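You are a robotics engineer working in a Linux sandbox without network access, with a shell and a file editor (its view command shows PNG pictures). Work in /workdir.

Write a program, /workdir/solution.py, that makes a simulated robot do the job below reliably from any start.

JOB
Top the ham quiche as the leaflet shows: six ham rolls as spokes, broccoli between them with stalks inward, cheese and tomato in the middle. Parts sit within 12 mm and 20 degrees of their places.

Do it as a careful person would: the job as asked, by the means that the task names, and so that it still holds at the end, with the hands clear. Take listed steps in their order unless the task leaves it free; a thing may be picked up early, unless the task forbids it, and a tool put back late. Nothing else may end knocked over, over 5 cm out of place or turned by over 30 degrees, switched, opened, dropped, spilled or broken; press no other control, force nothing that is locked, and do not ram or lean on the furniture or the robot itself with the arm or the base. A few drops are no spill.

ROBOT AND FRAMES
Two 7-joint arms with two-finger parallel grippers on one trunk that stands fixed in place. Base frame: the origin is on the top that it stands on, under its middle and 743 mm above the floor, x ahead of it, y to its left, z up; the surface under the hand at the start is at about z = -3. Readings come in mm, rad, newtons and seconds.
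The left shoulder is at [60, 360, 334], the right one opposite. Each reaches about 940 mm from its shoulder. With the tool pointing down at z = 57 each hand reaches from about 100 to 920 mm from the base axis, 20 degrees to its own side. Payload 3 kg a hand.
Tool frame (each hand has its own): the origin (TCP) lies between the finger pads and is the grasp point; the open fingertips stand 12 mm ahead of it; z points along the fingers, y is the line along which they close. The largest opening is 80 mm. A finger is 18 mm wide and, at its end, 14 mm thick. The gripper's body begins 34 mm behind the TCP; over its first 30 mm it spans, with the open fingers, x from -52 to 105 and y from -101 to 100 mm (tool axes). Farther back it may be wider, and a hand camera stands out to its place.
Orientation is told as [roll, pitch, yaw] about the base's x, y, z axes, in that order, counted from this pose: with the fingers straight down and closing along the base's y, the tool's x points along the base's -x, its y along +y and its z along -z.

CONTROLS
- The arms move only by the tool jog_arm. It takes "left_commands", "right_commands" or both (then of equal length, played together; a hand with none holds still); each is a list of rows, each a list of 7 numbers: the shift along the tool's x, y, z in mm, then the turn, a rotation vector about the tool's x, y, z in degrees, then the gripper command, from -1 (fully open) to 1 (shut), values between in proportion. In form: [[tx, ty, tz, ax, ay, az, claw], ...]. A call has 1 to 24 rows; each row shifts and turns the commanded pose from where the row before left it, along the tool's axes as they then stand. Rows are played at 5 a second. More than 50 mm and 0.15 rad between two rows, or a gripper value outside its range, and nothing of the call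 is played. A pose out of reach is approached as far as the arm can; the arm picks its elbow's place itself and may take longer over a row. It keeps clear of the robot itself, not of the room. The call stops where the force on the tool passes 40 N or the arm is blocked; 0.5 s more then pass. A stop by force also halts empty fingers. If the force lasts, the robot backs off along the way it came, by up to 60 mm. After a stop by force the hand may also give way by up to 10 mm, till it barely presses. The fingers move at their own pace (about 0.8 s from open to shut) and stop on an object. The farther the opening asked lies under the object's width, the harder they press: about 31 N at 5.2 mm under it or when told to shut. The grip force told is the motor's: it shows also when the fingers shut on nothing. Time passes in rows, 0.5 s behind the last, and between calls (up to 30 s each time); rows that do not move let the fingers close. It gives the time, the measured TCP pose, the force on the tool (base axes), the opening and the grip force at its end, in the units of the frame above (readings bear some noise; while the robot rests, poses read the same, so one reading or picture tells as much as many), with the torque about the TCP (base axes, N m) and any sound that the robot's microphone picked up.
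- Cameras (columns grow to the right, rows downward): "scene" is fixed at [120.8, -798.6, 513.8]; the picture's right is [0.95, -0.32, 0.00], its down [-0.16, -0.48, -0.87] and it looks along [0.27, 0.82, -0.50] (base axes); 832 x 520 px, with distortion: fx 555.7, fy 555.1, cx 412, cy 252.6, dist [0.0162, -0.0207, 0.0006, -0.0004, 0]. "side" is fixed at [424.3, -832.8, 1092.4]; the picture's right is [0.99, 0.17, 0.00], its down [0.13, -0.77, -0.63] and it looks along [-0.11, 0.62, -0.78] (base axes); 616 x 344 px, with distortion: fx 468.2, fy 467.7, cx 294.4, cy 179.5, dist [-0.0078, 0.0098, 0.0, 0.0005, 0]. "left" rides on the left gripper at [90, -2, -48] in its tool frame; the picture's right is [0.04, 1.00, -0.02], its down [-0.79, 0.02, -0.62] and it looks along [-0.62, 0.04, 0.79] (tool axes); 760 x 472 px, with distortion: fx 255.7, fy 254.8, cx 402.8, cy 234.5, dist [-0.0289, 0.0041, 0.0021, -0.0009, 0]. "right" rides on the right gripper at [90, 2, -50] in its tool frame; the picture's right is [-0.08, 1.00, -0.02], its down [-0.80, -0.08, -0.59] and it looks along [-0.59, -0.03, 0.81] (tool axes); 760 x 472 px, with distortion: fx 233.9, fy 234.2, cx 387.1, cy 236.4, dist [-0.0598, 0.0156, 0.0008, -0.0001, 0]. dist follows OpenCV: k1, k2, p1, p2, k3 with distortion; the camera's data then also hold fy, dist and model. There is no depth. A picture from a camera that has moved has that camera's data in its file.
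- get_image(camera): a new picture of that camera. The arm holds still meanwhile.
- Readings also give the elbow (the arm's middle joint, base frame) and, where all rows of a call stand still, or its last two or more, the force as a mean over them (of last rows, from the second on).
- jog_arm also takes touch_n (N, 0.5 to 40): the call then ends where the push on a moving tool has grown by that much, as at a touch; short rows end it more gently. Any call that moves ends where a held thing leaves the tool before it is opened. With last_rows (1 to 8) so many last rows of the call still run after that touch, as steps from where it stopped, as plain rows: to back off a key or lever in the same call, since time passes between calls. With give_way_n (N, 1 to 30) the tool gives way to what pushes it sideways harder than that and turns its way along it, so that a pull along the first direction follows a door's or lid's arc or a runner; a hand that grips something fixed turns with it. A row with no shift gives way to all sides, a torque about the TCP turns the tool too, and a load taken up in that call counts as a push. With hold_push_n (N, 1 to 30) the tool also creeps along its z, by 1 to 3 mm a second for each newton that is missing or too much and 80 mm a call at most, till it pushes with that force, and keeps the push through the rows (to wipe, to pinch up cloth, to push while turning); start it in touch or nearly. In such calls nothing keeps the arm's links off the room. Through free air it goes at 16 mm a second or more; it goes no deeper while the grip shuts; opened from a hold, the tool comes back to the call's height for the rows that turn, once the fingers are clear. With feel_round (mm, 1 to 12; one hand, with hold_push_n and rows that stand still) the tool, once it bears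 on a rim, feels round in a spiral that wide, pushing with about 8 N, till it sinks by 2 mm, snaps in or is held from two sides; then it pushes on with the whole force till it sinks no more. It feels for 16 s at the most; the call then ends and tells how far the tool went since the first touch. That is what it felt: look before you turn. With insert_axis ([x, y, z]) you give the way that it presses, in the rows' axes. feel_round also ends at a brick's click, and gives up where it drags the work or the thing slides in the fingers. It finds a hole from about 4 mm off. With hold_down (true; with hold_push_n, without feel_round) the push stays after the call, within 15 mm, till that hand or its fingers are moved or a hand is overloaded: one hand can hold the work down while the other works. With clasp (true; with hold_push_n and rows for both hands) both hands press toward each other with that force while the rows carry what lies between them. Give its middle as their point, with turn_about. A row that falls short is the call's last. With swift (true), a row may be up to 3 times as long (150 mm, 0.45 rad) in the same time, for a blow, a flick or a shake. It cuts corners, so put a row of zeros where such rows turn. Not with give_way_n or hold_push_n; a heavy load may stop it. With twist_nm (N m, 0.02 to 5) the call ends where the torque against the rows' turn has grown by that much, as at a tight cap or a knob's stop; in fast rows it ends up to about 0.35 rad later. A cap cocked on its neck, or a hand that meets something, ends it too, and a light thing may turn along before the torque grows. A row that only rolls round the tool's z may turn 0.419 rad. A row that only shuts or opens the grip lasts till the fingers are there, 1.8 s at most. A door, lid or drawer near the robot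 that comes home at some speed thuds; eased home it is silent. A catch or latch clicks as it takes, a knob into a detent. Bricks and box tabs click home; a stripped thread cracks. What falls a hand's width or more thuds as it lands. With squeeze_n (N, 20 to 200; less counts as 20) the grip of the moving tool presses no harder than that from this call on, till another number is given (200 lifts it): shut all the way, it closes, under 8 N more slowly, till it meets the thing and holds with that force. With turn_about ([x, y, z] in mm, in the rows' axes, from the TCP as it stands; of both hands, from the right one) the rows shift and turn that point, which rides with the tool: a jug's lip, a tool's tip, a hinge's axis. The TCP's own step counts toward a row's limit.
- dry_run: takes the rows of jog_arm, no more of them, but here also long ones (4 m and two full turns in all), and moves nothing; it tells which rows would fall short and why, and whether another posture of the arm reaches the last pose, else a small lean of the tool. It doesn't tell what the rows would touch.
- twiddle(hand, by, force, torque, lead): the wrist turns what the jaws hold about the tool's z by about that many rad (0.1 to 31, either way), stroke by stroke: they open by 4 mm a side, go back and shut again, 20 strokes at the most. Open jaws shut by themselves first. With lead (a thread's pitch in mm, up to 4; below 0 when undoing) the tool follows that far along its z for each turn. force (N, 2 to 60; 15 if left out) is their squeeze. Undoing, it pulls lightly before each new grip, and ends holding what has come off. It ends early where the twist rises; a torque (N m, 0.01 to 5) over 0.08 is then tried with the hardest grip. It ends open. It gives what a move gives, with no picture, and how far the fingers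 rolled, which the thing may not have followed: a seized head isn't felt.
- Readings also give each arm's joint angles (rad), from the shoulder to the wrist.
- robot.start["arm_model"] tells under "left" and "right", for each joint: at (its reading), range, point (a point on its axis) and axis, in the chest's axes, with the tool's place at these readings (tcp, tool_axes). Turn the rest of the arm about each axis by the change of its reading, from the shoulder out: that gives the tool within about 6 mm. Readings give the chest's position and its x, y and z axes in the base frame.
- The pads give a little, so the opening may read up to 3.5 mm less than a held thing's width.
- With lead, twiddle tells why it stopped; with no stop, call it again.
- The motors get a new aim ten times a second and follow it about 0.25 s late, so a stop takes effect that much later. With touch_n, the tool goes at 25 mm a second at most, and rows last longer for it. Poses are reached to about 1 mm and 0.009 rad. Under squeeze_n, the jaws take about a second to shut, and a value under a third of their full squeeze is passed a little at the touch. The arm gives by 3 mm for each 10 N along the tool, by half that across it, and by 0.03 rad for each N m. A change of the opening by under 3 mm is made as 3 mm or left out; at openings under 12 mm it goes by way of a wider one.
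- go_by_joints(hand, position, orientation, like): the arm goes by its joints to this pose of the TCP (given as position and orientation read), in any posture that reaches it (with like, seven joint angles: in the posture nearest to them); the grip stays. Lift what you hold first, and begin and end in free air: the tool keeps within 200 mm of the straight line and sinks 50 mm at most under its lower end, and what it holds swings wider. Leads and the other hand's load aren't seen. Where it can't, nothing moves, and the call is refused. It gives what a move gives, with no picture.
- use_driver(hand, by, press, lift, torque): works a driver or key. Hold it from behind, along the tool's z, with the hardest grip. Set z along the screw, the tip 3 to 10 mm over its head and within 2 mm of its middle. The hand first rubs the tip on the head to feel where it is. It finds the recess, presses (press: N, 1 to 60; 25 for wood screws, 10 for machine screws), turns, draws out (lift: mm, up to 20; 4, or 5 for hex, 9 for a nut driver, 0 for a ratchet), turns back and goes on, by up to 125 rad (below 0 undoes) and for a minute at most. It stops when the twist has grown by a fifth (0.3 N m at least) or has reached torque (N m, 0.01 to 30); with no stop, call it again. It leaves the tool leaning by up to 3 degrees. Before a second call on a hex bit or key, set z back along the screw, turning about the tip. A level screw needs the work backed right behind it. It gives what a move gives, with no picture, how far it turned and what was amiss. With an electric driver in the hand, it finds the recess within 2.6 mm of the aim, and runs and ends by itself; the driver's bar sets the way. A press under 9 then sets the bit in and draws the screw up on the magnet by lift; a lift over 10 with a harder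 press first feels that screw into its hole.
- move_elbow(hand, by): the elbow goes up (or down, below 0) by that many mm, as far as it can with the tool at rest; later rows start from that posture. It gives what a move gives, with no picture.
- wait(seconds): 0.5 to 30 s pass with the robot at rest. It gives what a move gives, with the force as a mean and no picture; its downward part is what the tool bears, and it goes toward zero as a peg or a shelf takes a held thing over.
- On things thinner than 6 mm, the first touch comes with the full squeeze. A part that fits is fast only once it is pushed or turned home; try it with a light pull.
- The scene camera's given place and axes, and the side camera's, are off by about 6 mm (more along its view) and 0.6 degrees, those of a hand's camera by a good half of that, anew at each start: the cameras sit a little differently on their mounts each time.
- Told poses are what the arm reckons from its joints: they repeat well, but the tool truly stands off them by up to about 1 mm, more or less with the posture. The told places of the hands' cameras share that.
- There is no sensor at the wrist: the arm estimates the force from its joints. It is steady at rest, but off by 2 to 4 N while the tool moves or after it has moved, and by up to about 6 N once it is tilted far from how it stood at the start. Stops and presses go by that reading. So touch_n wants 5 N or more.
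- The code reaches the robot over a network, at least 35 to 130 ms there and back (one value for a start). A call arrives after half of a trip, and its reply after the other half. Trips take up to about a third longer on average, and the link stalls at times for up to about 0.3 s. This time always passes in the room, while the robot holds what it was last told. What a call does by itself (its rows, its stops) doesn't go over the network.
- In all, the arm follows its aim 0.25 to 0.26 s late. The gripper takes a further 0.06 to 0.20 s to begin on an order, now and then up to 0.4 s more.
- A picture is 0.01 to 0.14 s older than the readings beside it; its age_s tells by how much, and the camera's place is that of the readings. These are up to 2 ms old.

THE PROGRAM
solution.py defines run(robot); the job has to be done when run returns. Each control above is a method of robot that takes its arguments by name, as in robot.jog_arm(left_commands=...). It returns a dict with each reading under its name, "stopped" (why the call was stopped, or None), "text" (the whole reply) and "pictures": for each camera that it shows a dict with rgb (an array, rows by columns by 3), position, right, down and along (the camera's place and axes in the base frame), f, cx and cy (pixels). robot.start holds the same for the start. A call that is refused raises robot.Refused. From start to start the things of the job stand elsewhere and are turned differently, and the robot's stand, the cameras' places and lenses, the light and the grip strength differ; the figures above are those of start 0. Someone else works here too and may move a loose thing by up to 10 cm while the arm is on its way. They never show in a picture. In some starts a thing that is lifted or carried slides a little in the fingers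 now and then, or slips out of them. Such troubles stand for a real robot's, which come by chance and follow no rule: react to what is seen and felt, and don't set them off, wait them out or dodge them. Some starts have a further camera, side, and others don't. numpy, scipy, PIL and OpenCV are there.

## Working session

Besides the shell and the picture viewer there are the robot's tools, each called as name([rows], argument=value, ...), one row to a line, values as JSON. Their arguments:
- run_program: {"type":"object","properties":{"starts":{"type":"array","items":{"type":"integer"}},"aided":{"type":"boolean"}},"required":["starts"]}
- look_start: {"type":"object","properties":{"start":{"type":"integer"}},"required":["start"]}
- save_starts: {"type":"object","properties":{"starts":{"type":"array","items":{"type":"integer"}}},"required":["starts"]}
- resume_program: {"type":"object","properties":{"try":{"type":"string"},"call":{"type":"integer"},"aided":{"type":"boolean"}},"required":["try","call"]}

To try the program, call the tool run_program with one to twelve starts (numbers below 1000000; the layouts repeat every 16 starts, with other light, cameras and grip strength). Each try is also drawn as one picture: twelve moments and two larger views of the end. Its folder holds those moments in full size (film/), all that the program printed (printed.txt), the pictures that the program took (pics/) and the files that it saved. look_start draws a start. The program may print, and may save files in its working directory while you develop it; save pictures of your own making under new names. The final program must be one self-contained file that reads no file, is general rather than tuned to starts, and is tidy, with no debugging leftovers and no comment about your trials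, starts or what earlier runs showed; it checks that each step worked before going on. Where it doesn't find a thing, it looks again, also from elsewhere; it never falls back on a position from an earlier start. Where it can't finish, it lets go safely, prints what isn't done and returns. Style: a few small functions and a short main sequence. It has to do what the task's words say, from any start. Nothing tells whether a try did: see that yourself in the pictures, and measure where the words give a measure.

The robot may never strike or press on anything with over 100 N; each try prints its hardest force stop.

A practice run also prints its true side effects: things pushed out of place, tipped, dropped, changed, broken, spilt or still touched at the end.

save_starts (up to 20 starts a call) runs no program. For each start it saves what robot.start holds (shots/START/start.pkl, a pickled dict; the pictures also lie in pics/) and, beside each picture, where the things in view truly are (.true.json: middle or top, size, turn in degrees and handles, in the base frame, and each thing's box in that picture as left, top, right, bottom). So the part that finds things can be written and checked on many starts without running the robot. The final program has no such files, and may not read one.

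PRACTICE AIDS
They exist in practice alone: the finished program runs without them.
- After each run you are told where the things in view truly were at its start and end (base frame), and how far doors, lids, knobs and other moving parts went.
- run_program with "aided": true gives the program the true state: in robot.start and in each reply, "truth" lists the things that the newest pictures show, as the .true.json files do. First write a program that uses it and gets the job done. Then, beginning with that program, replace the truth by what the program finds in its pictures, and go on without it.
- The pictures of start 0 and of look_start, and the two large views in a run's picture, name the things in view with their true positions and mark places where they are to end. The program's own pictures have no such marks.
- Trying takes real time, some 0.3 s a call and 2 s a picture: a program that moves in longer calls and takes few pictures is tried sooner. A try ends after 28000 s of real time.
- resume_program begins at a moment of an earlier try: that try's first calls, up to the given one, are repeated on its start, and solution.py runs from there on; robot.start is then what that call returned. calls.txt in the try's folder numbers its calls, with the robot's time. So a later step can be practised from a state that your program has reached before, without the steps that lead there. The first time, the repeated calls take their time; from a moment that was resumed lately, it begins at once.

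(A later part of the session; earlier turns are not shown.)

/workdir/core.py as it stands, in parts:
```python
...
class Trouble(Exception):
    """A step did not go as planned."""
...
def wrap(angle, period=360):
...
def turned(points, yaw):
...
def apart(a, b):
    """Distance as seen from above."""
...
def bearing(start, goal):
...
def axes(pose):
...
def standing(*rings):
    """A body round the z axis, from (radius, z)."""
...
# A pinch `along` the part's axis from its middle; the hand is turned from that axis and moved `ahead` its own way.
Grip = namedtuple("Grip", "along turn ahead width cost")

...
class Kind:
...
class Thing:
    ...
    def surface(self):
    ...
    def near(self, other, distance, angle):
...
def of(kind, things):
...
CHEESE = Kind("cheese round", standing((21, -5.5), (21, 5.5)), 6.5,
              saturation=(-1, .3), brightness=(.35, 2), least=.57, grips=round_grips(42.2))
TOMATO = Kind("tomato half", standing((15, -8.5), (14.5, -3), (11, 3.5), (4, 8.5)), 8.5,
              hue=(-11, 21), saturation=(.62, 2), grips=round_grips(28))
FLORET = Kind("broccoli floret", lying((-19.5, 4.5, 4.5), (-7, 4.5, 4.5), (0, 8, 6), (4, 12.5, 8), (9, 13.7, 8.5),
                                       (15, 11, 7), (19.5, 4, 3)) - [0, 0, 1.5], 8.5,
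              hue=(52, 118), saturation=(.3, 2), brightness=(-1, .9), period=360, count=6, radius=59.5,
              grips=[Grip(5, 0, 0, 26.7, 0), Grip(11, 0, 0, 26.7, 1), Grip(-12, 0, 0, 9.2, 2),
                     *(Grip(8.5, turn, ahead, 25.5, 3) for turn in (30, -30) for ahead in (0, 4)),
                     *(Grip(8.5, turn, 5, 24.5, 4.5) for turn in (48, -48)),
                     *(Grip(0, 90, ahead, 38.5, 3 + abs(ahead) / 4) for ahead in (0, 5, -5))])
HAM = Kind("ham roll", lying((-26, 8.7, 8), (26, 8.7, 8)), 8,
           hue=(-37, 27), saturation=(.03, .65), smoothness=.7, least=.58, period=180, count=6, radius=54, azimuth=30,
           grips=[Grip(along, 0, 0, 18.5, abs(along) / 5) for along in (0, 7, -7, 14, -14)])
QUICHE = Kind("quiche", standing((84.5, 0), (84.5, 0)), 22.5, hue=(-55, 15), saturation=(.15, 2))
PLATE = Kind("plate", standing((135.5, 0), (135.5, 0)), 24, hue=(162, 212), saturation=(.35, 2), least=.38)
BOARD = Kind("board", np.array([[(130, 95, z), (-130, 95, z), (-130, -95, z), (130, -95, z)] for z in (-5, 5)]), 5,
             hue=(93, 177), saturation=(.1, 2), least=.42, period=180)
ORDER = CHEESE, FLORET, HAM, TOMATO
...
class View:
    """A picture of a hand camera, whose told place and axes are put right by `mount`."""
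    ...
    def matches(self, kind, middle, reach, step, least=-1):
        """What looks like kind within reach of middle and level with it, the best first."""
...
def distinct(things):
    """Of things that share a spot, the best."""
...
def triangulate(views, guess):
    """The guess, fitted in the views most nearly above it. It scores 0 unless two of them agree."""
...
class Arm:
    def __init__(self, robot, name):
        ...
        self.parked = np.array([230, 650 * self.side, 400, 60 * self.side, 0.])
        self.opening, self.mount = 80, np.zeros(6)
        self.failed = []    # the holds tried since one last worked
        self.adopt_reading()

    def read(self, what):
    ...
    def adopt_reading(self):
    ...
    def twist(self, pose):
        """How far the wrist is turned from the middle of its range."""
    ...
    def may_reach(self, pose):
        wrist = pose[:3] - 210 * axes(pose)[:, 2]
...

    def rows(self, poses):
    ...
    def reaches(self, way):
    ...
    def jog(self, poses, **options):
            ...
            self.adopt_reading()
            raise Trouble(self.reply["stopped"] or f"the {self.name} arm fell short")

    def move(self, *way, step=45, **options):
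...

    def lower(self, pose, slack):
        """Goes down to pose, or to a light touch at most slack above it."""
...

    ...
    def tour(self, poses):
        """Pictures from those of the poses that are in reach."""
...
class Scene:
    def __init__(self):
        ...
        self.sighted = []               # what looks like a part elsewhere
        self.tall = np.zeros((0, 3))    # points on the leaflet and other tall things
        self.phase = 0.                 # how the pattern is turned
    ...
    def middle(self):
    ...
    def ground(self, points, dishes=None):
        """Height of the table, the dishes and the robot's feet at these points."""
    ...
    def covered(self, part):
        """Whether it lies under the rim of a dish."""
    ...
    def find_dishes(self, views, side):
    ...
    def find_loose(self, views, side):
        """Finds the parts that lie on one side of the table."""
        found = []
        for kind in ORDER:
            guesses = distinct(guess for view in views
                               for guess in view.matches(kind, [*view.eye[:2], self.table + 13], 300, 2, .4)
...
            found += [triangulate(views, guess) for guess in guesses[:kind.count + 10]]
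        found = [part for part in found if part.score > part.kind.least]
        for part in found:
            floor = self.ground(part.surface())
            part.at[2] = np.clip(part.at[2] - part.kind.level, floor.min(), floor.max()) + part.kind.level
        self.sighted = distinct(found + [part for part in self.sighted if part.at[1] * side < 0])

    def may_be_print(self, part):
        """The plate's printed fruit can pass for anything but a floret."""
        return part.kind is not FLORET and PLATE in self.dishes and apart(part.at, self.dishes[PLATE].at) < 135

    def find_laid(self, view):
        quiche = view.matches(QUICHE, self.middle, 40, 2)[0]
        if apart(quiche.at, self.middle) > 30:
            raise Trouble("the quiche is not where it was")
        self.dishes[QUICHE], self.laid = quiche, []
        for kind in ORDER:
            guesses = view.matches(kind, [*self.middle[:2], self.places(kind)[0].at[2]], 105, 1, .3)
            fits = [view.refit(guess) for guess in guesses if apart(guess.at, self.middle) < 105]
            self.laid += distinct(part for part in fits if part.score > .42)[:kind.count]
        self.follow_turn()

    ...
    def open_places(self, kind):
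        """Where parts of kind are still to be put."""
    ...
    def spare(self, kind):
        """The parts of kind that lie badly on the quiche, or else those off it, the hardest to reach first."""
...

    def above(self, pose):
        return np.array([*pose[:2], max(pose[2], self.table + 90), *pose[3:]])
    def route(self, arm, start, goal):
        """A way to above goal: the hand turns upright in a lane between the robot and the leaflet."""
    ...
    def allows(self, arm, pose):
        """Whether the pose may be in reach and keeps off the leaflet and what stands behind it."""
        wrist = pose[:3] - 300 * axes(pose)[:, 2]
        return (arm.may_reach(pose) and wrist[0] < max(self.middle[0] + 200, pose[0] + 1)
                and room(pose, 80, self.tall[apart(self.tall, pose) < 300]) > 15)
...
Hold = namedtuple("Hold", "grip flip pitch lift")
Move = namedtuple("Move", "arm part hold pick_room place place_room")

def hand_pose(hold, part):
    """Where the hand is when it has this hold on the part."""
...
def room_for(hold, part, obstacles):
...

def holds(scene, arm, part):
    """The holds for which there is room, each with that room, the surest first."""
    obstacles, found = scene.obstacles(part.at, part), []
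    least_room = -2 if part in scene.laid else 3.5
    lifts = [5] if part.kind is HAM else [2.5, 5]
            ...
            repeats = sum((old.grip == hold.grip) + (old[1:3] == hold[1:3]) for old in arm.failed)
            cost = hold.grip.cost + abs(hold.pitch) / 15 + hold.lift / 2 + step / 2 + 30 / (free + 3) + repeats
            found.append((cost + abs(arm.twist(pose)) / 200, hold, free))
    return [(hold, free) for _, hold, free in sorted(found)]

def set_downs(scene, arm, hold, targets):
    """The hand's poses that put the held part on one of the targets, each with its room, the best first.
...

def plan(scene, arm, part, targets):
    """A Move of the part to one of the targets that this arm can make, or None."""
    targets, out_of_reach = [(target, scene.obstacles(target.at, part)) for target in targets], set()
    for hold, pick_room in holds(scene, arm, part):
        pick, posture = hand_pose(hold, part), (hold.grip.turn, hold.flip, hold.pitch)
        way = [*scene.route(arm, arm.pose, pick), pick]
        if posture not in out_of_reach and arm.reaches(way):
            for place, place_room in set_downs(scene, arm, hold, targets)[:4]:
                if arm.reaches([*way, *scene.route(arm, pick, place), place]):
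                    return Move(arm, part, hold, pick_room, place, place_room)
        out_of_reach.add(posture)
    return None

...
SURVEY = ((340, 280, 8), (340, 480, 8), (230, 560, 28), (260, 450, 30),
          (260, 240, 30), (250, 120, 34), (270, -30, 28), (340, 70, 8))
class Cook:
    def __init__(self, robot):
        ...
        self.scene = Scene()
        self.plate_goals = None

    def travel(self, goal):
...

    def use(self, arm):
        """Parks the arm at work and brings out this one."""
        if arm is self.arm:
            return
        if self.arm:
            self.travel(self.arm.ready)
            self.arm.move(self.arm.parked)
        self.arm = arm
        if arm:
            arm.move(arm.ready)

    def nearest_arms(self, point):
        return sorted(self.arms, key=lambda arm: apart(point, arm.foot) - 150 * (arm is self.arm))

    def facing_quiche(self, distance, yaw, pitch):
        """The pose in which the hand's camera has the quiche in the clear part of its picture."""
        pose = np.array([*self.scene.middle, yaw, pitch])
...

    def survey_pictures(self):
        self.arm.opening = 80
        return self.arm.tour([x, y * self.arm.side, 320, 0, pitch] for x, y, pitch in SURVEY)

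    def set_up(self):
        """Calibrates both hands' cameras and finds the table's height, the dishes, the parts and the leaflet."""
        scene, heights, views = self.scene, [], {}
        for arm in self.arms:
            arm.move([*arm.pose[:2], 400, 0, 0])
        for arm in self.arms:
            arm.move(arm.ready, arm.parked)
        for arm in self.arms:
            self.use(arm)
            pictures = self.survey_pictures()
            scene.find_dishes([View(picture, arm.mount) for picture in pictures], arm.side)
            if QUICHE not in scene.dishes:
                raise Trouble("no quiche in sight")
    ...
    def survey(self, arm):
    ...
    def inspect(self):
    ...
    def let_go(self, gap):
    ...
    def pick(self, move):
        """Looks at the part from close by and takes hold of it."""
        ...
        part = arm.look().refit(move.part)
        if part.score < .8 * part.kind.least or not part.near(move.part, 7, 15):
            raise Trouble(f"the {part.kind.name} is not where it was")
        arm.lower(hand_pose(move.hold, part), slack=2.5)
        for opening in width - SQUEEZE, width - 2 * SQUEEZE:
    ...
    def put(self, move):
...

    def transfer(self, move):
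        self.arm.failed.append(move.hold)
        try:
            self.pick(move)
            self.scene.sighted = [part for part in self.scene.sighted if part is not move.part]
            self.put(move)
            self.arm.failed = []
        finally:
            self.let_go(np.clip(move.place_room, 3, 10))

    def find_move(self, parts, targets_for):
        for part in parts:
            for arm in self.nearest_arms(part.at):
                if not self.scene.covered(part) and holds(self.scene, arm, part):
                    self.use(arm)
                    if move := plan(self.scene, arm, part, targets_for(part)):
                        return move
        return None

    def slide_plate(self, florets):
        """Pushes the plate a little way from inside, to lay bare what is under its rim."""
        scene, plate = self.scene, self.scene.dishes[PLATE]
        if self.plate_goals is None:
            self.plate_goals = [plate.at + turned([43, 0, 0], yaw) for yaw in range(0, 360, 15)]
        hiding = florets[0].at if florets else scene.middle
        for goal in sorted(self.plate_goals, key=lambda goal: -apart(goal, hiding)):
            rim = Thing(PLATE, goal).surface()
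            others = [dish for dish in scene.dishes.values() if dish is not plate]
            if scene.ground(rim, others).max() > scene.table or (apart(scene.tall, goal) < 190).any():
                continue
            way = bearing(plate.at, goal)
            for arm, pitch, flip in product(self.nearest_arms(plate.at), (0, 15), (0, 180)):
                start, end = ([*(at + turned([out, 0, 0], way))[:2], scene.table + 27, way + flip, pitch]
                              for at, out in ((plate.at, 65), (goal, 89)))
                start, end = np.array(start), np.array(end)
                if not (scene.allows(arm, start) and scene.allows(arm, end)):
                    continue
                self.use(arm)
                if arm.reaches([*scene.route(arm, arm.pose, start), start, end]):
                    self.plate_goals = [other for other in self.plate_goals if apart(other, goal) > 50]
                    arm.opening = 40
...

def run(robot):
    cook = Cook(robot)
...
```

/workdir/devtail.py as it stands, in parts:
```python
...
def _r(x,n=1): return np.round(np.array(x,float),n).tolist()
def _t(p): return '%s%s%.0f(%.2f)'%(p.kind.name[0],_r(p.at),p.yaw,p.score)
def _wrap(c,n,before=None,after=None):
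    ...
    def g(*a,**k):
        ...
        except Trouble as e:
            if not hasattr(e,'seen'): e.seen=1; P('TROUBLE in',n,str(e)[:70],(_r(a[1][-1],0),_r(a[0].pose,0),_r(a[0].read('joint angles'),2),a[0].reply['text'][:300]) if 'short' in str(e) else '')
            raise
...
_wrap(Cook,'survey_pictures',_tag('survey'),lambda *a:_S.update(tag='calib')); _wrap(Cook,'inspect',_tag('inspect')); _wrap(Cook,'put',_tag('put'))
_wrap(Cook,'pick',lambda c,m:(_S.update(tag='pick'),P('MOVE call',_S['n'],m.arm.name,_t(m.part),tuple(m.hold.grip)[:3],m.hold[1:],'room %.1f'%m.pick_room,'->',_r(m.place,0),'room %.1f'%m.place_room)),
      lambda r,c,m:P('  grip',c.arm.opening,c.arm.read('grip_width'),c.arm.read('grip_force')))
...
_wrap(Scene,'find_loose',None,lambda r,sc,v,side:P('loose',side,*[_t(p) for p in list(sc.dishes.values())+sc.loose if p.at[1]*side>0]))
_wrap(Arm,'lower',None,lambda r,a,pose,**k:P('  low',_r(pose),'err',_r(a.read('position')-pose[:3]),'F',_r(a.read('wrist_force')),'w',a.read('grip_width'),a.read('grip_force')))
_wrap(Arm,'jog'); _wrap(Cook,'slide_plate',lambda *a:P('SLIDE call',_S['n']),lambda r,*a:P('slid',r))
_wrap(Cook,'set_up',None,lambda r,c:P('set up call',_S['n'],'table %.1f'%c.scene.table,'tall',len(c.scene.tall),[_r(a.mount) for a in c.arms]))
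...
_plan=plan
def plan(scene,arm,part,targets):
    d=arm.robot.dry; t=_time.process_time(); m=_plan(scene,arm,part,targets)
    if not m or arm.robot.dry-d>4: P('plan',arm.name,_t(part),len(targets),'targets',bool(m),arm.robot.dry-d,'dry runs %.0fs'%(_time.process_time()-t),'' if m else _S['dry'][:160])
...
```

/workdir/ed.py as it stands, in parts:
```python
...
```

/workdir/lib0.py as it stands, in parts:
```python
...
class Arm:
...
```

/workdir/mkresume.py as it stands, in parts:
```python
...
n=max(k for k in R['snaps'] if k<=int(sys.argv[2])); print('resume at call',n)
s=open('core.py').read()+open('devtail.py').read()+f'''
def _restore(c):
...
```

```bash
cd /workdir && cat > e4.py <<'E'
import pickle,glob,time,sys
from core import *
NAMES={'goat cheese round':CHEESE,'cherry tomato half':TOMATO,'ham roll':HAM,'broccoli floret':FLORET,'ham quiche':QUICHE,'floret plate':PLATE,'ham board':BOARD}
for f in sorted(glob.glob(sys.argv[1])):
    D,T=pickle.load(open(f+'/data.pkl','rb')); F=pickle.load(open(f+'/fix.pkl','rb'))
    sc=Scene(); sc.table=np.mean([F[a][1] for a in F])-25.5; t0=time.time(); VV={}
    for a,side in ('left',1),('right',-1):
        V=VV[side]=[View(d['pic'],F[a][0]) for d in D if d['arm']==a and d['tag']=='survey']
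        sc.find_dishes(V,side); sc.find_loose(V,side)
    o=f'{f[9:]}'; left=sc.sighted+list(sc.dishes.values()); E=[]; lo={}
    for t in T:
        if t['name'] not in NAMES: continue
        m=[p for p in left if p.kind is NAMES[t['name']] and apart(p.at,t['centre'])<10]
        if not m: o+=f" | MISS {t['name']} {t['centre']}"; continue
        p=m[0]; left.remove(p); e=p.at-t['centre']; y=wrap(p.yaw-t['yaw'],p.kind.period)
        if p.kind not in ORDER: e[2]=0
        else: lo[p.kind.name[0]]=min(lo.get(p.kind.name[0],1),round(float(p.score),2))
        if abs(e).max()>3 or abs(y)>7: o+=f" | {t['name']} {e.round(1)} {y:.0f}"
    for p in left: o+=f' | FALSE {p.kind.name} {p.at.round()} {p.score:.2f}'
    if 'MISS broc' in o:
        P=sc.dishes[PLATE].at
        g=distinct(g for v in VV[1] for g in v.matches(FLORET,[*P[:2],sc.table+8.5],170,2,.2) if 115<apart(g.at,P)<165)
        o+=str([(g.at[:2].round().tolist(),round(float(g.score),2)) for g in g[:3]])
    print(o,*lo.values(),flush=True)
E
(python3 e4.py 'runs/014*' > /tmp/a & python3 e4.py 'runs/016_start[89]*' > /tmp/b; wait); cat /tmp/a /tmp/b
```

```text
start0 | MISS broccoli floret [311.0, 192.0, 6.0] | FALSE tomato half [267. 297.  10.] 0.64 | FALSE tomato half [348. 414.  13.] 0.62[([398.0, 395.0], 0.36), ([424.0, 364.0], 0.31), ([211.0, 402.0], 0.27)] 0.63 0.86 0.93 0.84
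start87 | MISS broccoli floret [64.0, 212.0, 3.0] | FALSE tomato half [213. 266.  14.] 0.73 | FALSE tomato half [150. 139.   8.] 0.61 | FALSE tomato half [220. 139.   8.] 0.58[([60.0, 214.0], 0.46), ([267.0, 253.0], 0.34), ([263.0, 274.0], 0.33)] 0.68 0.8 0.83 0.79
start88 | broccoli floret [-1.2  0.6  0.8] 9 | MISS broccoli floret [313.0, 62.0, 7.0] | FALSE tomato half [326. 173.  12.] 0.60[([163.0, 246.0], 0.66), ([313.0, 56.0], 0.45), ([380.0, 280.0], 0.37)] 0.61 0.79 0.77 0.78
start89 | MISS broccoli floret [404.0, 526.0, 8.0] | FALSE tomato half [487. 304.  22.] 0.53[([404.0, 525.0], 0.66), ([495.0, 444.0], 0.32), ([472.0, 482.0], 0.29)] 0.65 0.86 0.87 0.91
start90 | MISS broccoli floret [279.0, 50.0, 5.0][([277.0, 43.0], 0.43), ([329.0, 287.0], 0.37), ([362.0, 250.0], 0.34)] 0.67 0.77 0.73 0.61
start91 0.61 0.82 0.75 0.84
start92 | FALSE tomato half [253. 181.  12.] 0.75 | FALSE tomato half [320. 160.  12.] 0.68 | FALSE tomato half [353. 282.  17.] 0.67 0.67 0.67 0.8 0.74
start93 | FALSE tomato half [273. 287.  13.] 0.69 | FALSE tomato half [219. 313.  22.] 0.53 0.63 0.85 0.83 0.82
start94 | FALSE tomato half [255. 306.   4.] 0.76 | FALSE tomato half [197. 324.   5.] 0.57 0.62 0.82 0.81 0.73
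start95 | FALSE tomato half [345. 415.  12.] 0.57 | FALSE tomato half [276. 430.  12.] 0.55 0.65 0.88 0.87 0.75
start96 | MISS broccoli floret [311.0, 192.0, 6.0] | FALSE tomato half [267. 297.  10.] 0.69 | FALSE tomato half [209. 310.  19.] 0.60[([218.0, 444.0], 0.65), ([232.0, 401.0], 0.34), ([389.0, 401.0], 0.34)] 0.69 0.86 0.9 0.84Traceback (most recent call last):
  File "/workdir/e4.py", line 21, in <module>
    P=sc.dishes[PLATE].at
      ~~~~~~~~~^^^^^^^
KeyError: Kind(name='plate', shape=array([[[ 1.35500000e+02,  0.00000000e+00,  0.00000000e+00],
        [ 1.34847530e+02,  1.32813225e+01,  0.00000000e+00],
        [ 1.32896405e+02,  2.64347386e+01,  0.00000000e+00],
        [ 1.29665415e+02,  3.93335738e+01,  0.00000000e+00],
        [ 1.25185677e+02,  5.18536051e+01,  0.00000000e+00],
        [ 1.19500331e+02,  6.38742578e+01,  0.00000000e+00],
        [ 1.12664132e+02,  7.52797666e+01,  0.00000000e+00],
        [ 1.04742916e+02,  8.59602900e+01,  0.00000000e+00],
        [ 9.58129689e+01,  9.58129689e+01,  0.00000000e+00],
        [ 8.59602900e+01,  1.04742916e+02,  0.00000000e+00],
        [ 7.52797666e+01,  1.12664132e+02,  0.00000000e+00],
        [ 6.38742578e+01,  1.19500331e+02,  0.00000000e+00],
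        [ 5.18536051e+01,  1.25185677e+02,  0.00000000e+00],
        [ 3.93335738e+01,  1.29665415e+02,  0.00000000e+00],
        [ 2.64347386e+01,  1.32896405e+02,  0.00000000e+00],
        [ 1.32813225e+01,  1.34847530e+02,  0.00000000e+00],
        [ 8.29698206e-15,  1.35500000e+02,  0.00000000e+00],
        [-1.32813225e+01,  1.34847530e+02,  0.00000000e+00],
        [-2.64347386e+01,  1.32896405e+02,  0.00000000e+00],
        [-3.93335738e+01,  1.29665415e+02,  0.00000000e+00],
        [-5.18536051e+01,  1.25185677e+02,  0.00000000e+00],
        [-6.38742578e+01,  1.19500331e+02,  0.00000000e+00],
        [-7.52797666e+01,  1.12664132e+02,  0.00000000e+00],
        [-8.59602900e+01,  1.04742916e+02,  0.00000000e+00],
        [-9.58129689e+01,  9.58129689e+01,  0.00000000e+00],
        [-1.04742916e+02,  8.59602900e+01,  0.00000000e+00],
        [-1.12664132e+02,  7.52797666e+01,  0.00000000e+00],
        [-1.19500331e+02,  6.38742578e+01,  0.00000000e+00],
        [-1.25185677e+02,  5.18536051e+01,  0.00000000e+00],
        [-1.29665415e+02,  3.93335738e+01,  0.00000000e+00],
        [-1.32896405e+02,  2.64347386e+01,  0.00000000e+00],
        [-1.34847530e+02,  1.32813225e+01,  0.00000000e+00],
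        [-1.35500000e+02,  1.65939641e-14,  0.00000000e+00],
        [-1.34847530e+02, -1.32813225e+01,  0.00000000e+00],
        [-1.32896405e+02, -2.64347386e+01,  0.00000000e+00],
        [-1.29665415e+02, -3.93335738e+01,  0.00000000e+00],
        [-1.25185677e+02, -5.18536051e+01,  0.00000000e+00],
        [-1.19500331e+02, -6.38742578e+01,  0.00000000e+00],
        [-1.12664132e+02, -7.52797666e+01,  0.00000000e+00],
        [-1.04742916e+02, -8.59602900e+01,  0.00000000e+00],
        [-9.58129689e+01, -9.58129689e+01,  0.00000000e+00],
        [-8.59602900e+01, -1.04742916e+02,  0.00000000e+00],
        [-7.52797666e+01, -1.12664132e+02,  0.00000000e+00],
        [-6.38742578e+01, -1.19500331e+02,  0.00000000e+00],
        [-5.18536051e+01, -1.25185677e+02,  0.00000000e+00],
        [-3.93335738e+01, -1.29665415e+02,  0.00000000e+00],
        [-2.64347386e+01, -1.32896405e+02,  0.00000000e+00],
        [-1.32813225e+01, -1.34847530e+02,  0.00000000e+00],
        [-2.48909462e-14, -1.35500000e+02,  0.00000000e+00],
        [ 1.32813225e+01, -1.34847530e+02,  0.00000000e+00],
        [ 2.64347386e+01, -1.32896405e+02,  0.00000000e+00],
        [ 3.93335738e+01, -1.29665415e+02,  0.00000000e+00],
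        [ 5.18536051e+01, -1.25185677e+02,  0.00000000e+00],
        [ 6.38742578e+01, -1.19500331e+02,  0.00000000e+00],
        [ 7.52797666e+01, -1.12664132e+02,  0.00000000e+00],
        [ 8.59602900e+01, -1.04742916e+02,  0.00000000e+00],
        [ 9.58129689e+01, -9.58129689e+01,  0.00000000e+00],
        [ 1.04742916e+02, -8.59602900e+01,  0.00000000e+00],
        [ 1.12664132e+02, -7.52797666e+01,  0.00000000e+00],
        [ 1.19500331e+02, -6.38742578e+01,  0.00000000e+00],
        [ 1.25185677e+02, -5.18536051e+01,  0.00000000e+00],
        [ 1.29665415e+02, -3.93335738e+01,  0.00000000e+00],
        [ 1.32896405e+02, -2.64347386e+01,  0.00000000e+00],
        [ 1.34847530e+02, -1.32813225e+01,  0.00000000e+00]],

       [[ 1.35500000e+02,  0.00000000e+00,  0.00000000e+00],
        [ 1.34847530e+02,  1.32813225e+01,  0.00000000e+00],
        [ 1.32896405e+02,  2.64347386e+01,  0.00000000e+00],
        [ 1.29665415e+02,  3.93335738e+01,  0.00000000e+00],
        [ 1.25185677e+02,  5.18536051e+01,  0.00000000e+00],
        [ 1.19500331e+02,  6.38742578e+01,  0.00000000e+00],
        [ 1.12664132e+02,  7.52797666e+01,  0.00000000e+00],
        [ 1.04742916e+02,  8.59602900e+01,  0.00000000e+00],
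        [ 9.58129689e+01,  9.58129689e+01,  0.00000000e+00],
        [ 8.59602900e+01,  1.04742916e+02,  0.00000000e+00],
        [ 7.52797666e+01,  1.12664132e+02,  0.00000000e+00],
        [ 6.38742578e+01,  1.19500331e+02,  0.00000000e+00],
        [ 5.18536051e+01,  1.25185677e+02,  0.00000000e+00],
        [ 3.93335738e+01,  1.29665415e+02,  0.00000000e+00],
        [ 2.64347386e+01,  1.32896405e+02,  0.00000000e+00],
        [ 1.32813225e+01,  1.34847530e+02,  0.00000000e+00],
        [ 8.29698206e-15,  1.35500000e+02,  0.00000000e+00],
        [-1.32813225e+01,  1.34847530e+02,  0.00000000e+00],
        [-2.64347386e+01,  1.32896405e+02,  0.00000000e+00],
        [-3.93335738e+01,  1.29665415e+02,  0.00000000e+00],
        [-5.18536051e+01,  1.25185677e+02,  0.00000000e+00],
        [-6.38742578e+01,  1.19500331e+02,  0.00000000e+00],
        [-7.52797666e+01,  1.12664132e+02,  0.00000000e+00],
        [-8.59602900e+01,  1.04742916e+02,  0.00000000e+00],
        [-9.58129689e+01,  9.58129689e+01,  0.00000000e+00],
        [-1.04742916e+02,  8.59602900e+01,  0.00000000e+00],
        [-1.12664132e+02,  7.52797666e+01,  0.00000000e+00],
        [-1.19500331e+02,  6.38742578e+01,  0.00000000e+00],
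        [-1.25185677e+02,  5.18536051e+01,  0.00000000e+00],
        [-1.29665415e+02,  3.93335738e+01,  0.00000000e+00],
        [-1.32896405e+02,  2.64347386e+01,  0.00000000e+00],
        [-1.34847530e+02,  1.32813225e+01,  0.00000000e+00],
        [-1.35500000e+02,  1.65939641e-14,  0.00000000e+00],
        [-1.34847530e+02, -1.32813225e+01,  0.00000000e+00],
        [-1.32896405e+02, -2.64347386e+01,  0.00000000e+00],
        [-1.29665415e+02, -3.93335738e+01,  0.00000000e+00],
        [-1.25185677e+02, -5.18536051e+01,  0.00000000e+00],
        [-1.19500331e+02, -6.38742578e+01,  0.00000000e+00],
        [-1.12664132e+02, -7.52797666e+01,  0.00000000e+00],
        [-1.04742916e+02, -8.59602900e+01,  0.00000000e+00],
        [-9.58129689e+01, -9.58129689e+01,  0.00000000e+00],
        [-8.59602900e+01, -1.04742916e+02,  0.00000000e+00],
        [-7.52797666e+01, -1.12664132e+02,  0.00000000e+00],
        [-6.38742578e+01, -1.19500331e+02,  0.00000000e+00],
        [-5.18536051e+01, -1.25185677e+02,  0.00000000e+00],
        [-3.93335738e+01, -1.29665415e+02,  0.00000000e+00],
        [-2.64347386e+01, -1.32896405e+02,  0.00000000e+00],
        [-1.32813225e+01, -1.34847530e+02,  0.00000000e+00],
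        [-2.48909462e-14, -1.35500000e+02,  0.00000000e+00],
        [ 1.32813225e+01, -1.34847530e+02,  0.00000000e+00],
        [ 2.64347386e+01, -1.32896405e+02,  0.00000000e+00],
        [ 3.93335738e+01, -1.29665415e+02,  0.00000000e+00],
        [ 5.18536051e+01, -1.25185677e+02,  0.00000000e+00],
        [ 6.38742578e+01, -1.19500331e+02,  0.00000000e+00],
        [ 7.52797666e+01, -1.12664132e+02,  0.00000000e+00],
        [ 8.59602900e+01, -1.04742916e+02,  0.00000000e+00],
        [ 9.58129689e+01, -9.58129689e+01,  0.00000000e+00],
        [ 1.04742916e+02, -8.59602900e+01,  0.00000000e+00],
        [ 1.12664132e+02, -7.52797666e+01,  0.00000000e+00],
        [ 1.19500331e+02, -6.38742578e+01,  0.00000000e+00],
        [ 1.25185677e+02, -5.18536051e+01,  0.00000000e+00],
        [ 1.29665415e+02, -3.93335738e+01,  0.00000000e+00],
        [ 1.32896405e+02, -2.64347386e+01,  0.00000000e+00],
        [ 1.34847530e+02, -1.32813225e+01,  0.00000000e+00]]]), level=24, hue=(162, 212), saturation=(0.35, 2), brightness=(-1, 2), smoothness=0, least=0.38, period=1, grips=(), count=1, radius=0, azimuth=0)
```

```bash
cd /workdir && sed -i "s/if 'MISS broc' in o:/if 'MISS broc' in o and PLATE in sc.dishes:/" e4.py && sed -i 's/for p in left: o+=/for p in [p for p in left if not sc.may_be_print(p)]: o+=/' e4.py && (python3 e4.py 'runs/014_start[1-7]' > /tmp/a 2>&1 & python3 e4.py 'runs/016_start10*' > /tmp/b 2>&1; wait); cat /tmp/a /tmp/b | cut -c1-300 | head -20
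```

```text
start1 | MISS broccoli floret [408.0, 410.0, 5.0] | broccoli floret [ 1.4  0.8 -3.8] -2 | broccoli floret [ 0.7  0.5 -3.8] -2 | MISS broccoli floret [464.0, 376.0, 5.0] | MISS broccoli floret [423.0, 344.0, 5.0] | MISS broccoli floret [432.0, 278.0, 5.0] | MISS floret plate [410.0, 354.0, 5.0] | FAL
start2 | MISS ham roll [391.0, -296.0, 17.0] 0.6 0.75 0.85 0.81
start3 | MISS goat cheese round [498.0, -428.0, 7.0] 0.63 0.75 0.87
start4 | MISS broccoli floret [190.0, 360.0, 3.0] | goat cheese round [1.5 1.5 3.2] 0[([391.0, 377.0], 0.38), ([417.0, 346.0], 0.36), ([228.0, 371.0], 0.31)] 0.64 0.84 0.8 0.68
start5 | MISS goat cheese round [10.0, -243.0, 8.0] 0.65 0.83 0.6
start6 0.64 0.83 0.82 0.84
Traceback (most recent call last):
  File "/workdir/e4.py", line 9, in <module>
    sc.find_dishes(V,side); sc.find_loose(V,side)
                            ~~~~~~~~~~~~~^^^^^^^^
  File "/workdir/core.py", line 453, in find_loose
    guesses = distinct(guess for view in views
  File "/workdir/core.py", line 232, in distinct
    for thing in sorted(things, key=lambda thing: -thing.score):
                 ~~~~~~^^^^^^^^^^^^^^^^^^^^^^^^^^^^^^^^^^^^^^^^
  File "/workdir/core.py", line 455, in <genexpr>
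    if apart(guess.at, self.middle) > 105 and guess.at[1] * side > -30)
                       ^^^^^^^^^^^
```

```bash
cd /workdir && cat /tmp/b | cut -c1-250 | head -3; python3 - <<'E'
from ed import *
sub('''                     *(Grip(0, 90, ahead, 38.5, 3 + abs(ahead) / 4) for ahead in (0, 5, -5))])''',
'''                     Grip(0, 90, 0, 38.5, 3),
                     *(Grip(0, turn, ahead, 38, 5) for turn in (90, 76, 104) for ahead in (5, -5))])''',
'''PLATE = Kind("plate"''','''TIN_RIM = Kind("rim of the tin", standing((116, 0), (116, 0)), 41.5)
PLATE = Kind("plate"''',
'''        self.opening, self.mount = 80, np.zeros(6)
''','''        self.home = np.array([330, -10 * self.side, 175, 0, 0.])    # here the upper arm stands upright
        self.opening, self.mount = 80, np.zeros(6)
''',
'''        wrist = pose[:3] - 210 * axes(pose)[:, 2]
        return 292 < norm(wrist - [*self.foot, 334]) < 815 and abs(self.twist(pose)) + abs(pose[4]) < 160
''','''        x, y, z = (pose[:3] - [*self.foot, 334]) @ axes(pose)
        shoulder_to_wrist = np.hypot(np.hypot(x, y) - 88, z - 207)
        return 214 < shoulder_to_wrist < 712 and abs(self.twist(pose)) + abs(pose[4]) < 150
''',
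'''    def lower(self, pose, slack):''','''    def straighten(self, pose):
        """Goes to pose by the joints, into the posture that has the elbow on top."""
        heading = np.radians(bearing(self.foot, pose)) * self.side
        self.reply = self.robot.go_by_joints(hand=self.name, position=pose[:3].tolist(),
                                             orientation=np.radians([0, pose[4], pose[3]]).tolist(),
                                             like=[-heading, 0, 0, 2.5, 0, 1, -heading])
        self.adopt_reading()

    def lower(self, pose, slack):''',
'''        self.tall = np.zeros''','''        self.glimpsed = []              # what may be a floret half under the plate
        self.tall = np.zeros''',
'''            found += [triangulate(views, guess) for guess in guesses[:kind.count + 10]]
''','''            found += [triangulate(views, guess) for guess in guesses[:kind.count + 10]]
            if kind is FLORET:
                self.glimpsed = guesses + [guess for guess in self.glimpsed if guess.at[1] * side < 0]
''',
'''        quiche = view.matches(QUICHE, self.middle, 40, 2)[0]
        if apart(quiche.at, self.middle) > 30:
            raise Trouble("the quiche is not where it was")
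        self.dishes[QUICHE], self.laid = quiche, []
''','''        self.middle[:2], self.laid = self.check_quiche(view, [TIN_RIM])[:2], []
''','''    def find_laid(self, view):
''','''    def check_quiche(self, view, outlines):
        """The middle of the first of these outlines that shows where the quiche should be."""
        for outline in outlines:
            found = view.matches(outline, [*self.middle[:2], self.table + outline.level], 60, 2)[0]
            if apart(found.at, self.middle) < 10:
                return found.at
        raise Trouble("the quiche is not where it was")

    def find_laid(self, view):
''',
'''    def above(self, pose):''','''    def plate_goals(self, stands):
        """Where the plate may go, near the first of its stands so far, to lay a floret bare; the best first."""
        plate, florets = self.dishes[PLATE], of(FLORET, self.loose)
        missing = len(florets + of(FLORET, self.laid)) < FLORET.count
        hidden = [part.at for part in florets + self.glimpsed * missing if 112 < apart(part.at, plate.at) < 175]
        if not (hidden or missing):
            return []
        avoid, least_gain = (hidden[:1], 8) if hidden else (stands, 30)
        others = [dish for dish in self.dishes.values() if dish is not plate]
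        in_the_way = np.vstack([self.tall, *(part.at for part in self.loose if part.kind is not FLORET)])
        goals = [stands[0] + turned([43, 0, 0], yaw) for yaw in range(0, 360, 15)]
        goals = [goal for goal in goals if apart(goal, avoid).min() > apart(plate.at, avoid).min() + least_gain
                 and self.ground(Thing(PLATE, goal).surface(), others).max() == self.table
                 and (apart(in_the_way, goal) > 170).all()]
        return sorted(goals, key=lambda goal: -apart(goal, avoid).min() - apart(goal, self.middle) / 100)

    def above(self, pose):''',
'''        return (arm.may_reach(pose) and wrist[0]''','''        return (arm.may_reach(pose) and arm.may_reach(self.above(pose))
                and wrist[0]''',
'least_room = -2 if part in scene.laid else 3.5','least_room = -2 if part in scene.laid else 1.5',
'''def holds(scene, arm, part):
    """The holds for which there is room, each with that room, the surest first."""''','''def holds(scene, arm, part, most_risk):
    """The holds for which there is room, each with that room, the least risky first."""''',
'''            cost = hold.grip.cost + abs(hold.pitch) / 15 + hold.lift / 2 + step / 2 + 30 / (free + 3) + repeats
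            found.append((cost + abs(arm.twist(pose)) / 200, hold, free))
    return [(hold, free) for _, hold, free in sorted(found)]''','''            risk = hold.grip.risk + abs(hold.pitch) / 15 + hold.lift / 2 + step / 2 + 40 / (free + 3) + repeats
            found.append((risk + abs(arm.twist(pose)) / 200, hold, free))
    return [(hold, free) for risk, hold, free in sorted(found) if risk < most_risk]''',
'"along turn ahead width cost"','"along turn ahead width risk"',
'''def plan(scene, arm, part, targets):''','''def plan(scene, arm, part, options, targets):''',
'''for hold, pick_room in holds(scene, arm, part):''','''for hold, pick_room in options:''',
'''        if posture not in out_of_reach and arm.reaches(way):
            for place, place_room in set_downs(scene, arm, hold, targets)[:4]:
                if arm.reaches([*way, *scene.route(arm, pick, place), place]):
                    return Move(arm, part, hold, pick_room, place, place_room)
        out_of_reach.add(posture)
''','''        if posture in out_of_reach:
            continue
        for place, place_room in set_downs(scene, arm, hold, targets)[:5]:
            if arm.reaches([*way, *scene.route(arm, pick, place), place]):
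                return Move(part, hold, pick_room, place, place_room)
            out_of_reach.add(posture)
''','"arm part hold pick_room place place_room"','"part hold pick_room place place_room"',
'''        self.plate_goals = None
''','''        self.stale = []     # the arms whose sides need a new survey
        self.plate_stands = []
''')
between('''    found = []
    for target, obstacles in targets:''','def plan(','''    found = []
    for target, obstacles in targets:
        for turn in range(0, 360, max(target.kind.period, 30)):
            if not scene.allows(arm, hand_pose(hold, replace(target, yaw=target.yaw + turn))):
                continue
            for height in 1, 4, 7, 9, 11, 14:
                goal = replace(target, at=target.at + [0, 0, height], yaw=target.yaw + turn)
                if (free := room_for(hold, goal, obstacles)) > 3:
                    pose = hand_pose(hold, goal)
                    found.append((15 / free + height / 2 + abs(arm.twist(pose)) / 100, pose, free))
                    break
    return [(pose, free) for _, pose, free in sorted(found, key=lambda entry: entry[0])]


''')
between('    def use(self, arm):','    def nearest_arms','''    def use(self, arm):
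        """Has this arm at work, in a good posture, and the other one parked."""
        if self.arm and abs(self.arm.read("joint angles")[2]) > .6:
            self.travel(self.arm.home)
            self.arm.straighten(self.arm.home)
        if self.arm and arm is not self.arm:
            self.travel(self.arm.ready)
            self.arm.move(self.arm.parked)
        if arm and arm is not self.arm:
            arm.straighten(arm.ready)
        self.arm = arm

    def arm_beside(self, point):
        return min(self.arms, key=lambda arm: apart(point, arm.foot))

''')
between('    def survey_pictures(self):','    def set_up','''    def survey_pictures(self):
        """Pictures of this arm's side of the table, and from beyond the dishes that stand there."""
        arm, scene = self.arm, self.scene
        arm.opening = 80
        pictures = arm.tour([x, y * arm.side, 320, 0, pitch] for x, y, pitch in SURVEY)
        scene.find_dishes([View(picture, arm.mount) for picture in pictures], arm.side)
        dishes = sorted((dish.at for dish in scene.dishes.values() if dish.at[1] * arm.side > 0),
                        key=lambda at: abs(at[1]))
        return pictures + arm.tour([x + 80, y + aside * arm.side, 320, 0, 0]
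                                   for x, y, _ in dishes for aside in (-70, 70))

''')
sub('''            scene.find_dishes([View(picture, arm.mount) for picture in pictures], arm.side)
            if QUICHE''','''            if QUICHE''')
between('    def transfer(self, move):','def run(robot)','''    def transfer(self, move):
        self.arm.failed.append(move.hold)
        self.stale = [self.arm_beside(move.part.at)]
        try:
            self.pick(move)
            self.scene.sighted = [part for part in self.scene.sighted if part is not move.part]
            self.put(move)
            self.arm.failed = []
        finally:
            self.let_go(np.clip(move.place_room, 4, 10))

    def find_move(self, parts, targets_for, most_risk=np.inf):
        for part in parts:
            for arm in self.nearest_arms(part.at):
                if not self.scene.covered(part) and (options := holds(self.scene, arm, part, most_risk)):
                    self.use(arm)
                    if move := plan(self.scene, arm, part, options, targets_for(part)):
                        return move
        return None

    def slide_plate(self):
        """Pushes the plate a little way from inside, to lay bare what is under its rim."""
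        scene, plate = self.scene, self.scene.dishes[PLATE]
        self.plate_stands.append(plate.at)
        for goal, arm, pitch, flip in product(scene.plate_goals(self.plate_stands), self.nearest_arms(plate.at),
                                              (0, 15, 30), (0, 180)):
            way = bearing(plate.at, goal)
            start, end = (np.array([*(at + turned([out, 0, 0], way))[:2], scene.table + 27, way + flip, pitch])
                          for at, out in ((plate.at, 65), (goal, 89)))
            if not (scene.allows(arm, start) and scene.allows(arm, end)):
                continue
            self.use(arm)
            if arm.reaches([*scene.route(arm, arm.pose, start), start, end]):
                self.stale, arm.opening = [self.arm_beside(plate.at)], 40
                self.travel(start)
                arm.lower(start, slack=0)
                arm.move(end, step=4, touch_n=9)
                arm.move(end + .1 * (start - end))
                return True
        return False

    def step(self, kind):
        """One step toward filling the places of kind. False if none is left to try."""
        scene, parts, places = self.scene, self.scene.spare(kind), self.scene.open_places(kind)
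        if move := self.find_move(parts, lambda _: places, 7.5) or self.find_move(parts, lambda _: places):
            self.transfer(move)
            self.inspect()
            self.stale = []
        elif move := self.find_move(parts, scene.resting_spots):
            self.transfer(move)
            self.stale = [self.arm_beside(move.place)]
        return bool(move) or (kind is FLORET and PLATE in scene.dishes and self.slide_plate())

    def complete(self, kind):
        """Fills the places of kind. After trouble, or with nothing left to try, it looks things over anew."""
        stuck = False
        for _ in range(3 * kind.count + 7):
            try:
                while self.stale:
                    self.survey(self.stale.pop(0))
                if not self.scene.open_places(kind):
                    return True
                if self.step(kind):
                    stuck = False
                elif stuck:
                    break
                else:
                    stuck, self.stale = True, self.nearest_arms(self.arm.foot)
            except (Trouble, self.arm.robot.Refused) as trouble:
                print(f"{kind.name}: {trouble}; looking again")
                self.stale = self.stale or [self.arm_beside(self.scene.middle)]
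        return not self.scene.open_places(kind)


''')
sub('''        if part.score < .8 * part.kind.least or not part.near(move.part, 7, 15):
            raise Trouble(f"the {part.kind.name} is not where it was")
''','''        if part.score < .62 * move.part.score or not part.near(move.part, 7, 15):
            raise Trouble(f"the {part.kind.name} is not where it was")
        part.at = (part.at + move.part.at) / 2
''','''raise Trouble(self.reply["stopped"] or f"the {self.name} arm fell short")''','''raise Trouble((self.reply["stopped"] or f"the {self.name} arm fell short").split(";")[0])''')
sub("m.arm.name,_t(m.part),tuple(m.hold.grip)[:3]","c.arm.name,_t(m.part),tuple(m.hold.grip)[:3]","def plan(scene,arm,part,targets):","def plan(scene,arm,part,options,targets):","_plan(scene,arm,part,targets)","_plan(scene,arm,part,options,targets)",
",a[0].reply['text'][:300])",",a[0].reply['text'].split('elbow')[-1].split('\\n')[1][:200])",
"_wrap(Arm,'jog');","_wrap(Arm,'straighten',lambda a,p:_S.update(j=(_r(a.read('joint angles')),_S['clock'])),lambda r,a,p:P('  straight',*_S['j'],_r(a.read('joint angles')),a.reply['stopped'])); _wrap(Arm,'jog');",
"def _t(p): return '%s%s%.0f(%.2f)'%(p.kind.name[0],_r(p.at),","def _t(p): return '%s%s%.0f(%.2f)'%('B' if p.kind is BOARD else p.kind.name[0],str(_r(p.at)).replace(' ',''),",
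"'w',a.read('grip_width'),a.read('grip_force')))","'w',a.read('grip_width'),a.read('grip_force'),'J',_r(a.read('joint angles'))))",f='devtail.py')
E
cat > lg.sh <<'E'
#!/bin/bash
# lg.sh run : short log
grep "^ *[0-9]\|Error\|File" runs/$1/log.txt | grep -v "^ *[0-9]* *low\|  grip \|laid\|loose\|straight" | sed -E 's/stopped in (row [0-9]+) \(.*\): the force on the tool/\1/; s/\.0\b//g; s/, /,/g' | cut -c1-${2:-170}; grep laid runs/$1/log.txt | tail -1 | sed -E 's/\([0-9.]*\)//g'
E
chmod +x lg.sh; cat core.py devtail.py > solution.py; python3 -c "import solution"
```

```text
start100 | cherry tomato half [2.  0.1 4.3] 0 | MISS broccoli floret [190.0, 360.0, 3.0][([185.0, 358.0], 0.43), ([389.0, 381.0], 0.34), ([278.0, 419.0], 0.32)] 0.62 0.85 0.89 0.82
start101 | MISS goat cheese round [10.0, -243.0, 8.0] | cherry tomato half [ 2.3 -1.   3.9] 0 0.64 0.85 0.71
```

```bash
cd /workdir && python3 - <<'E'
from ed import *
sub('''            self.laid += distinct(part for part in fits if part.score > .42)[:kind.count]
''','''            on_filling = .35 if kind is HAM else .45    # ham has the filling's colour
            self.laid += distinct(part for part in fits if part.score > kind.least
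                                  or (part.score > on_filling and apart(part.at, self.middle) < 78))[:kind.count]
''')
E
cat core.py devtail.py > solution.py
```

```text
(no output)
```

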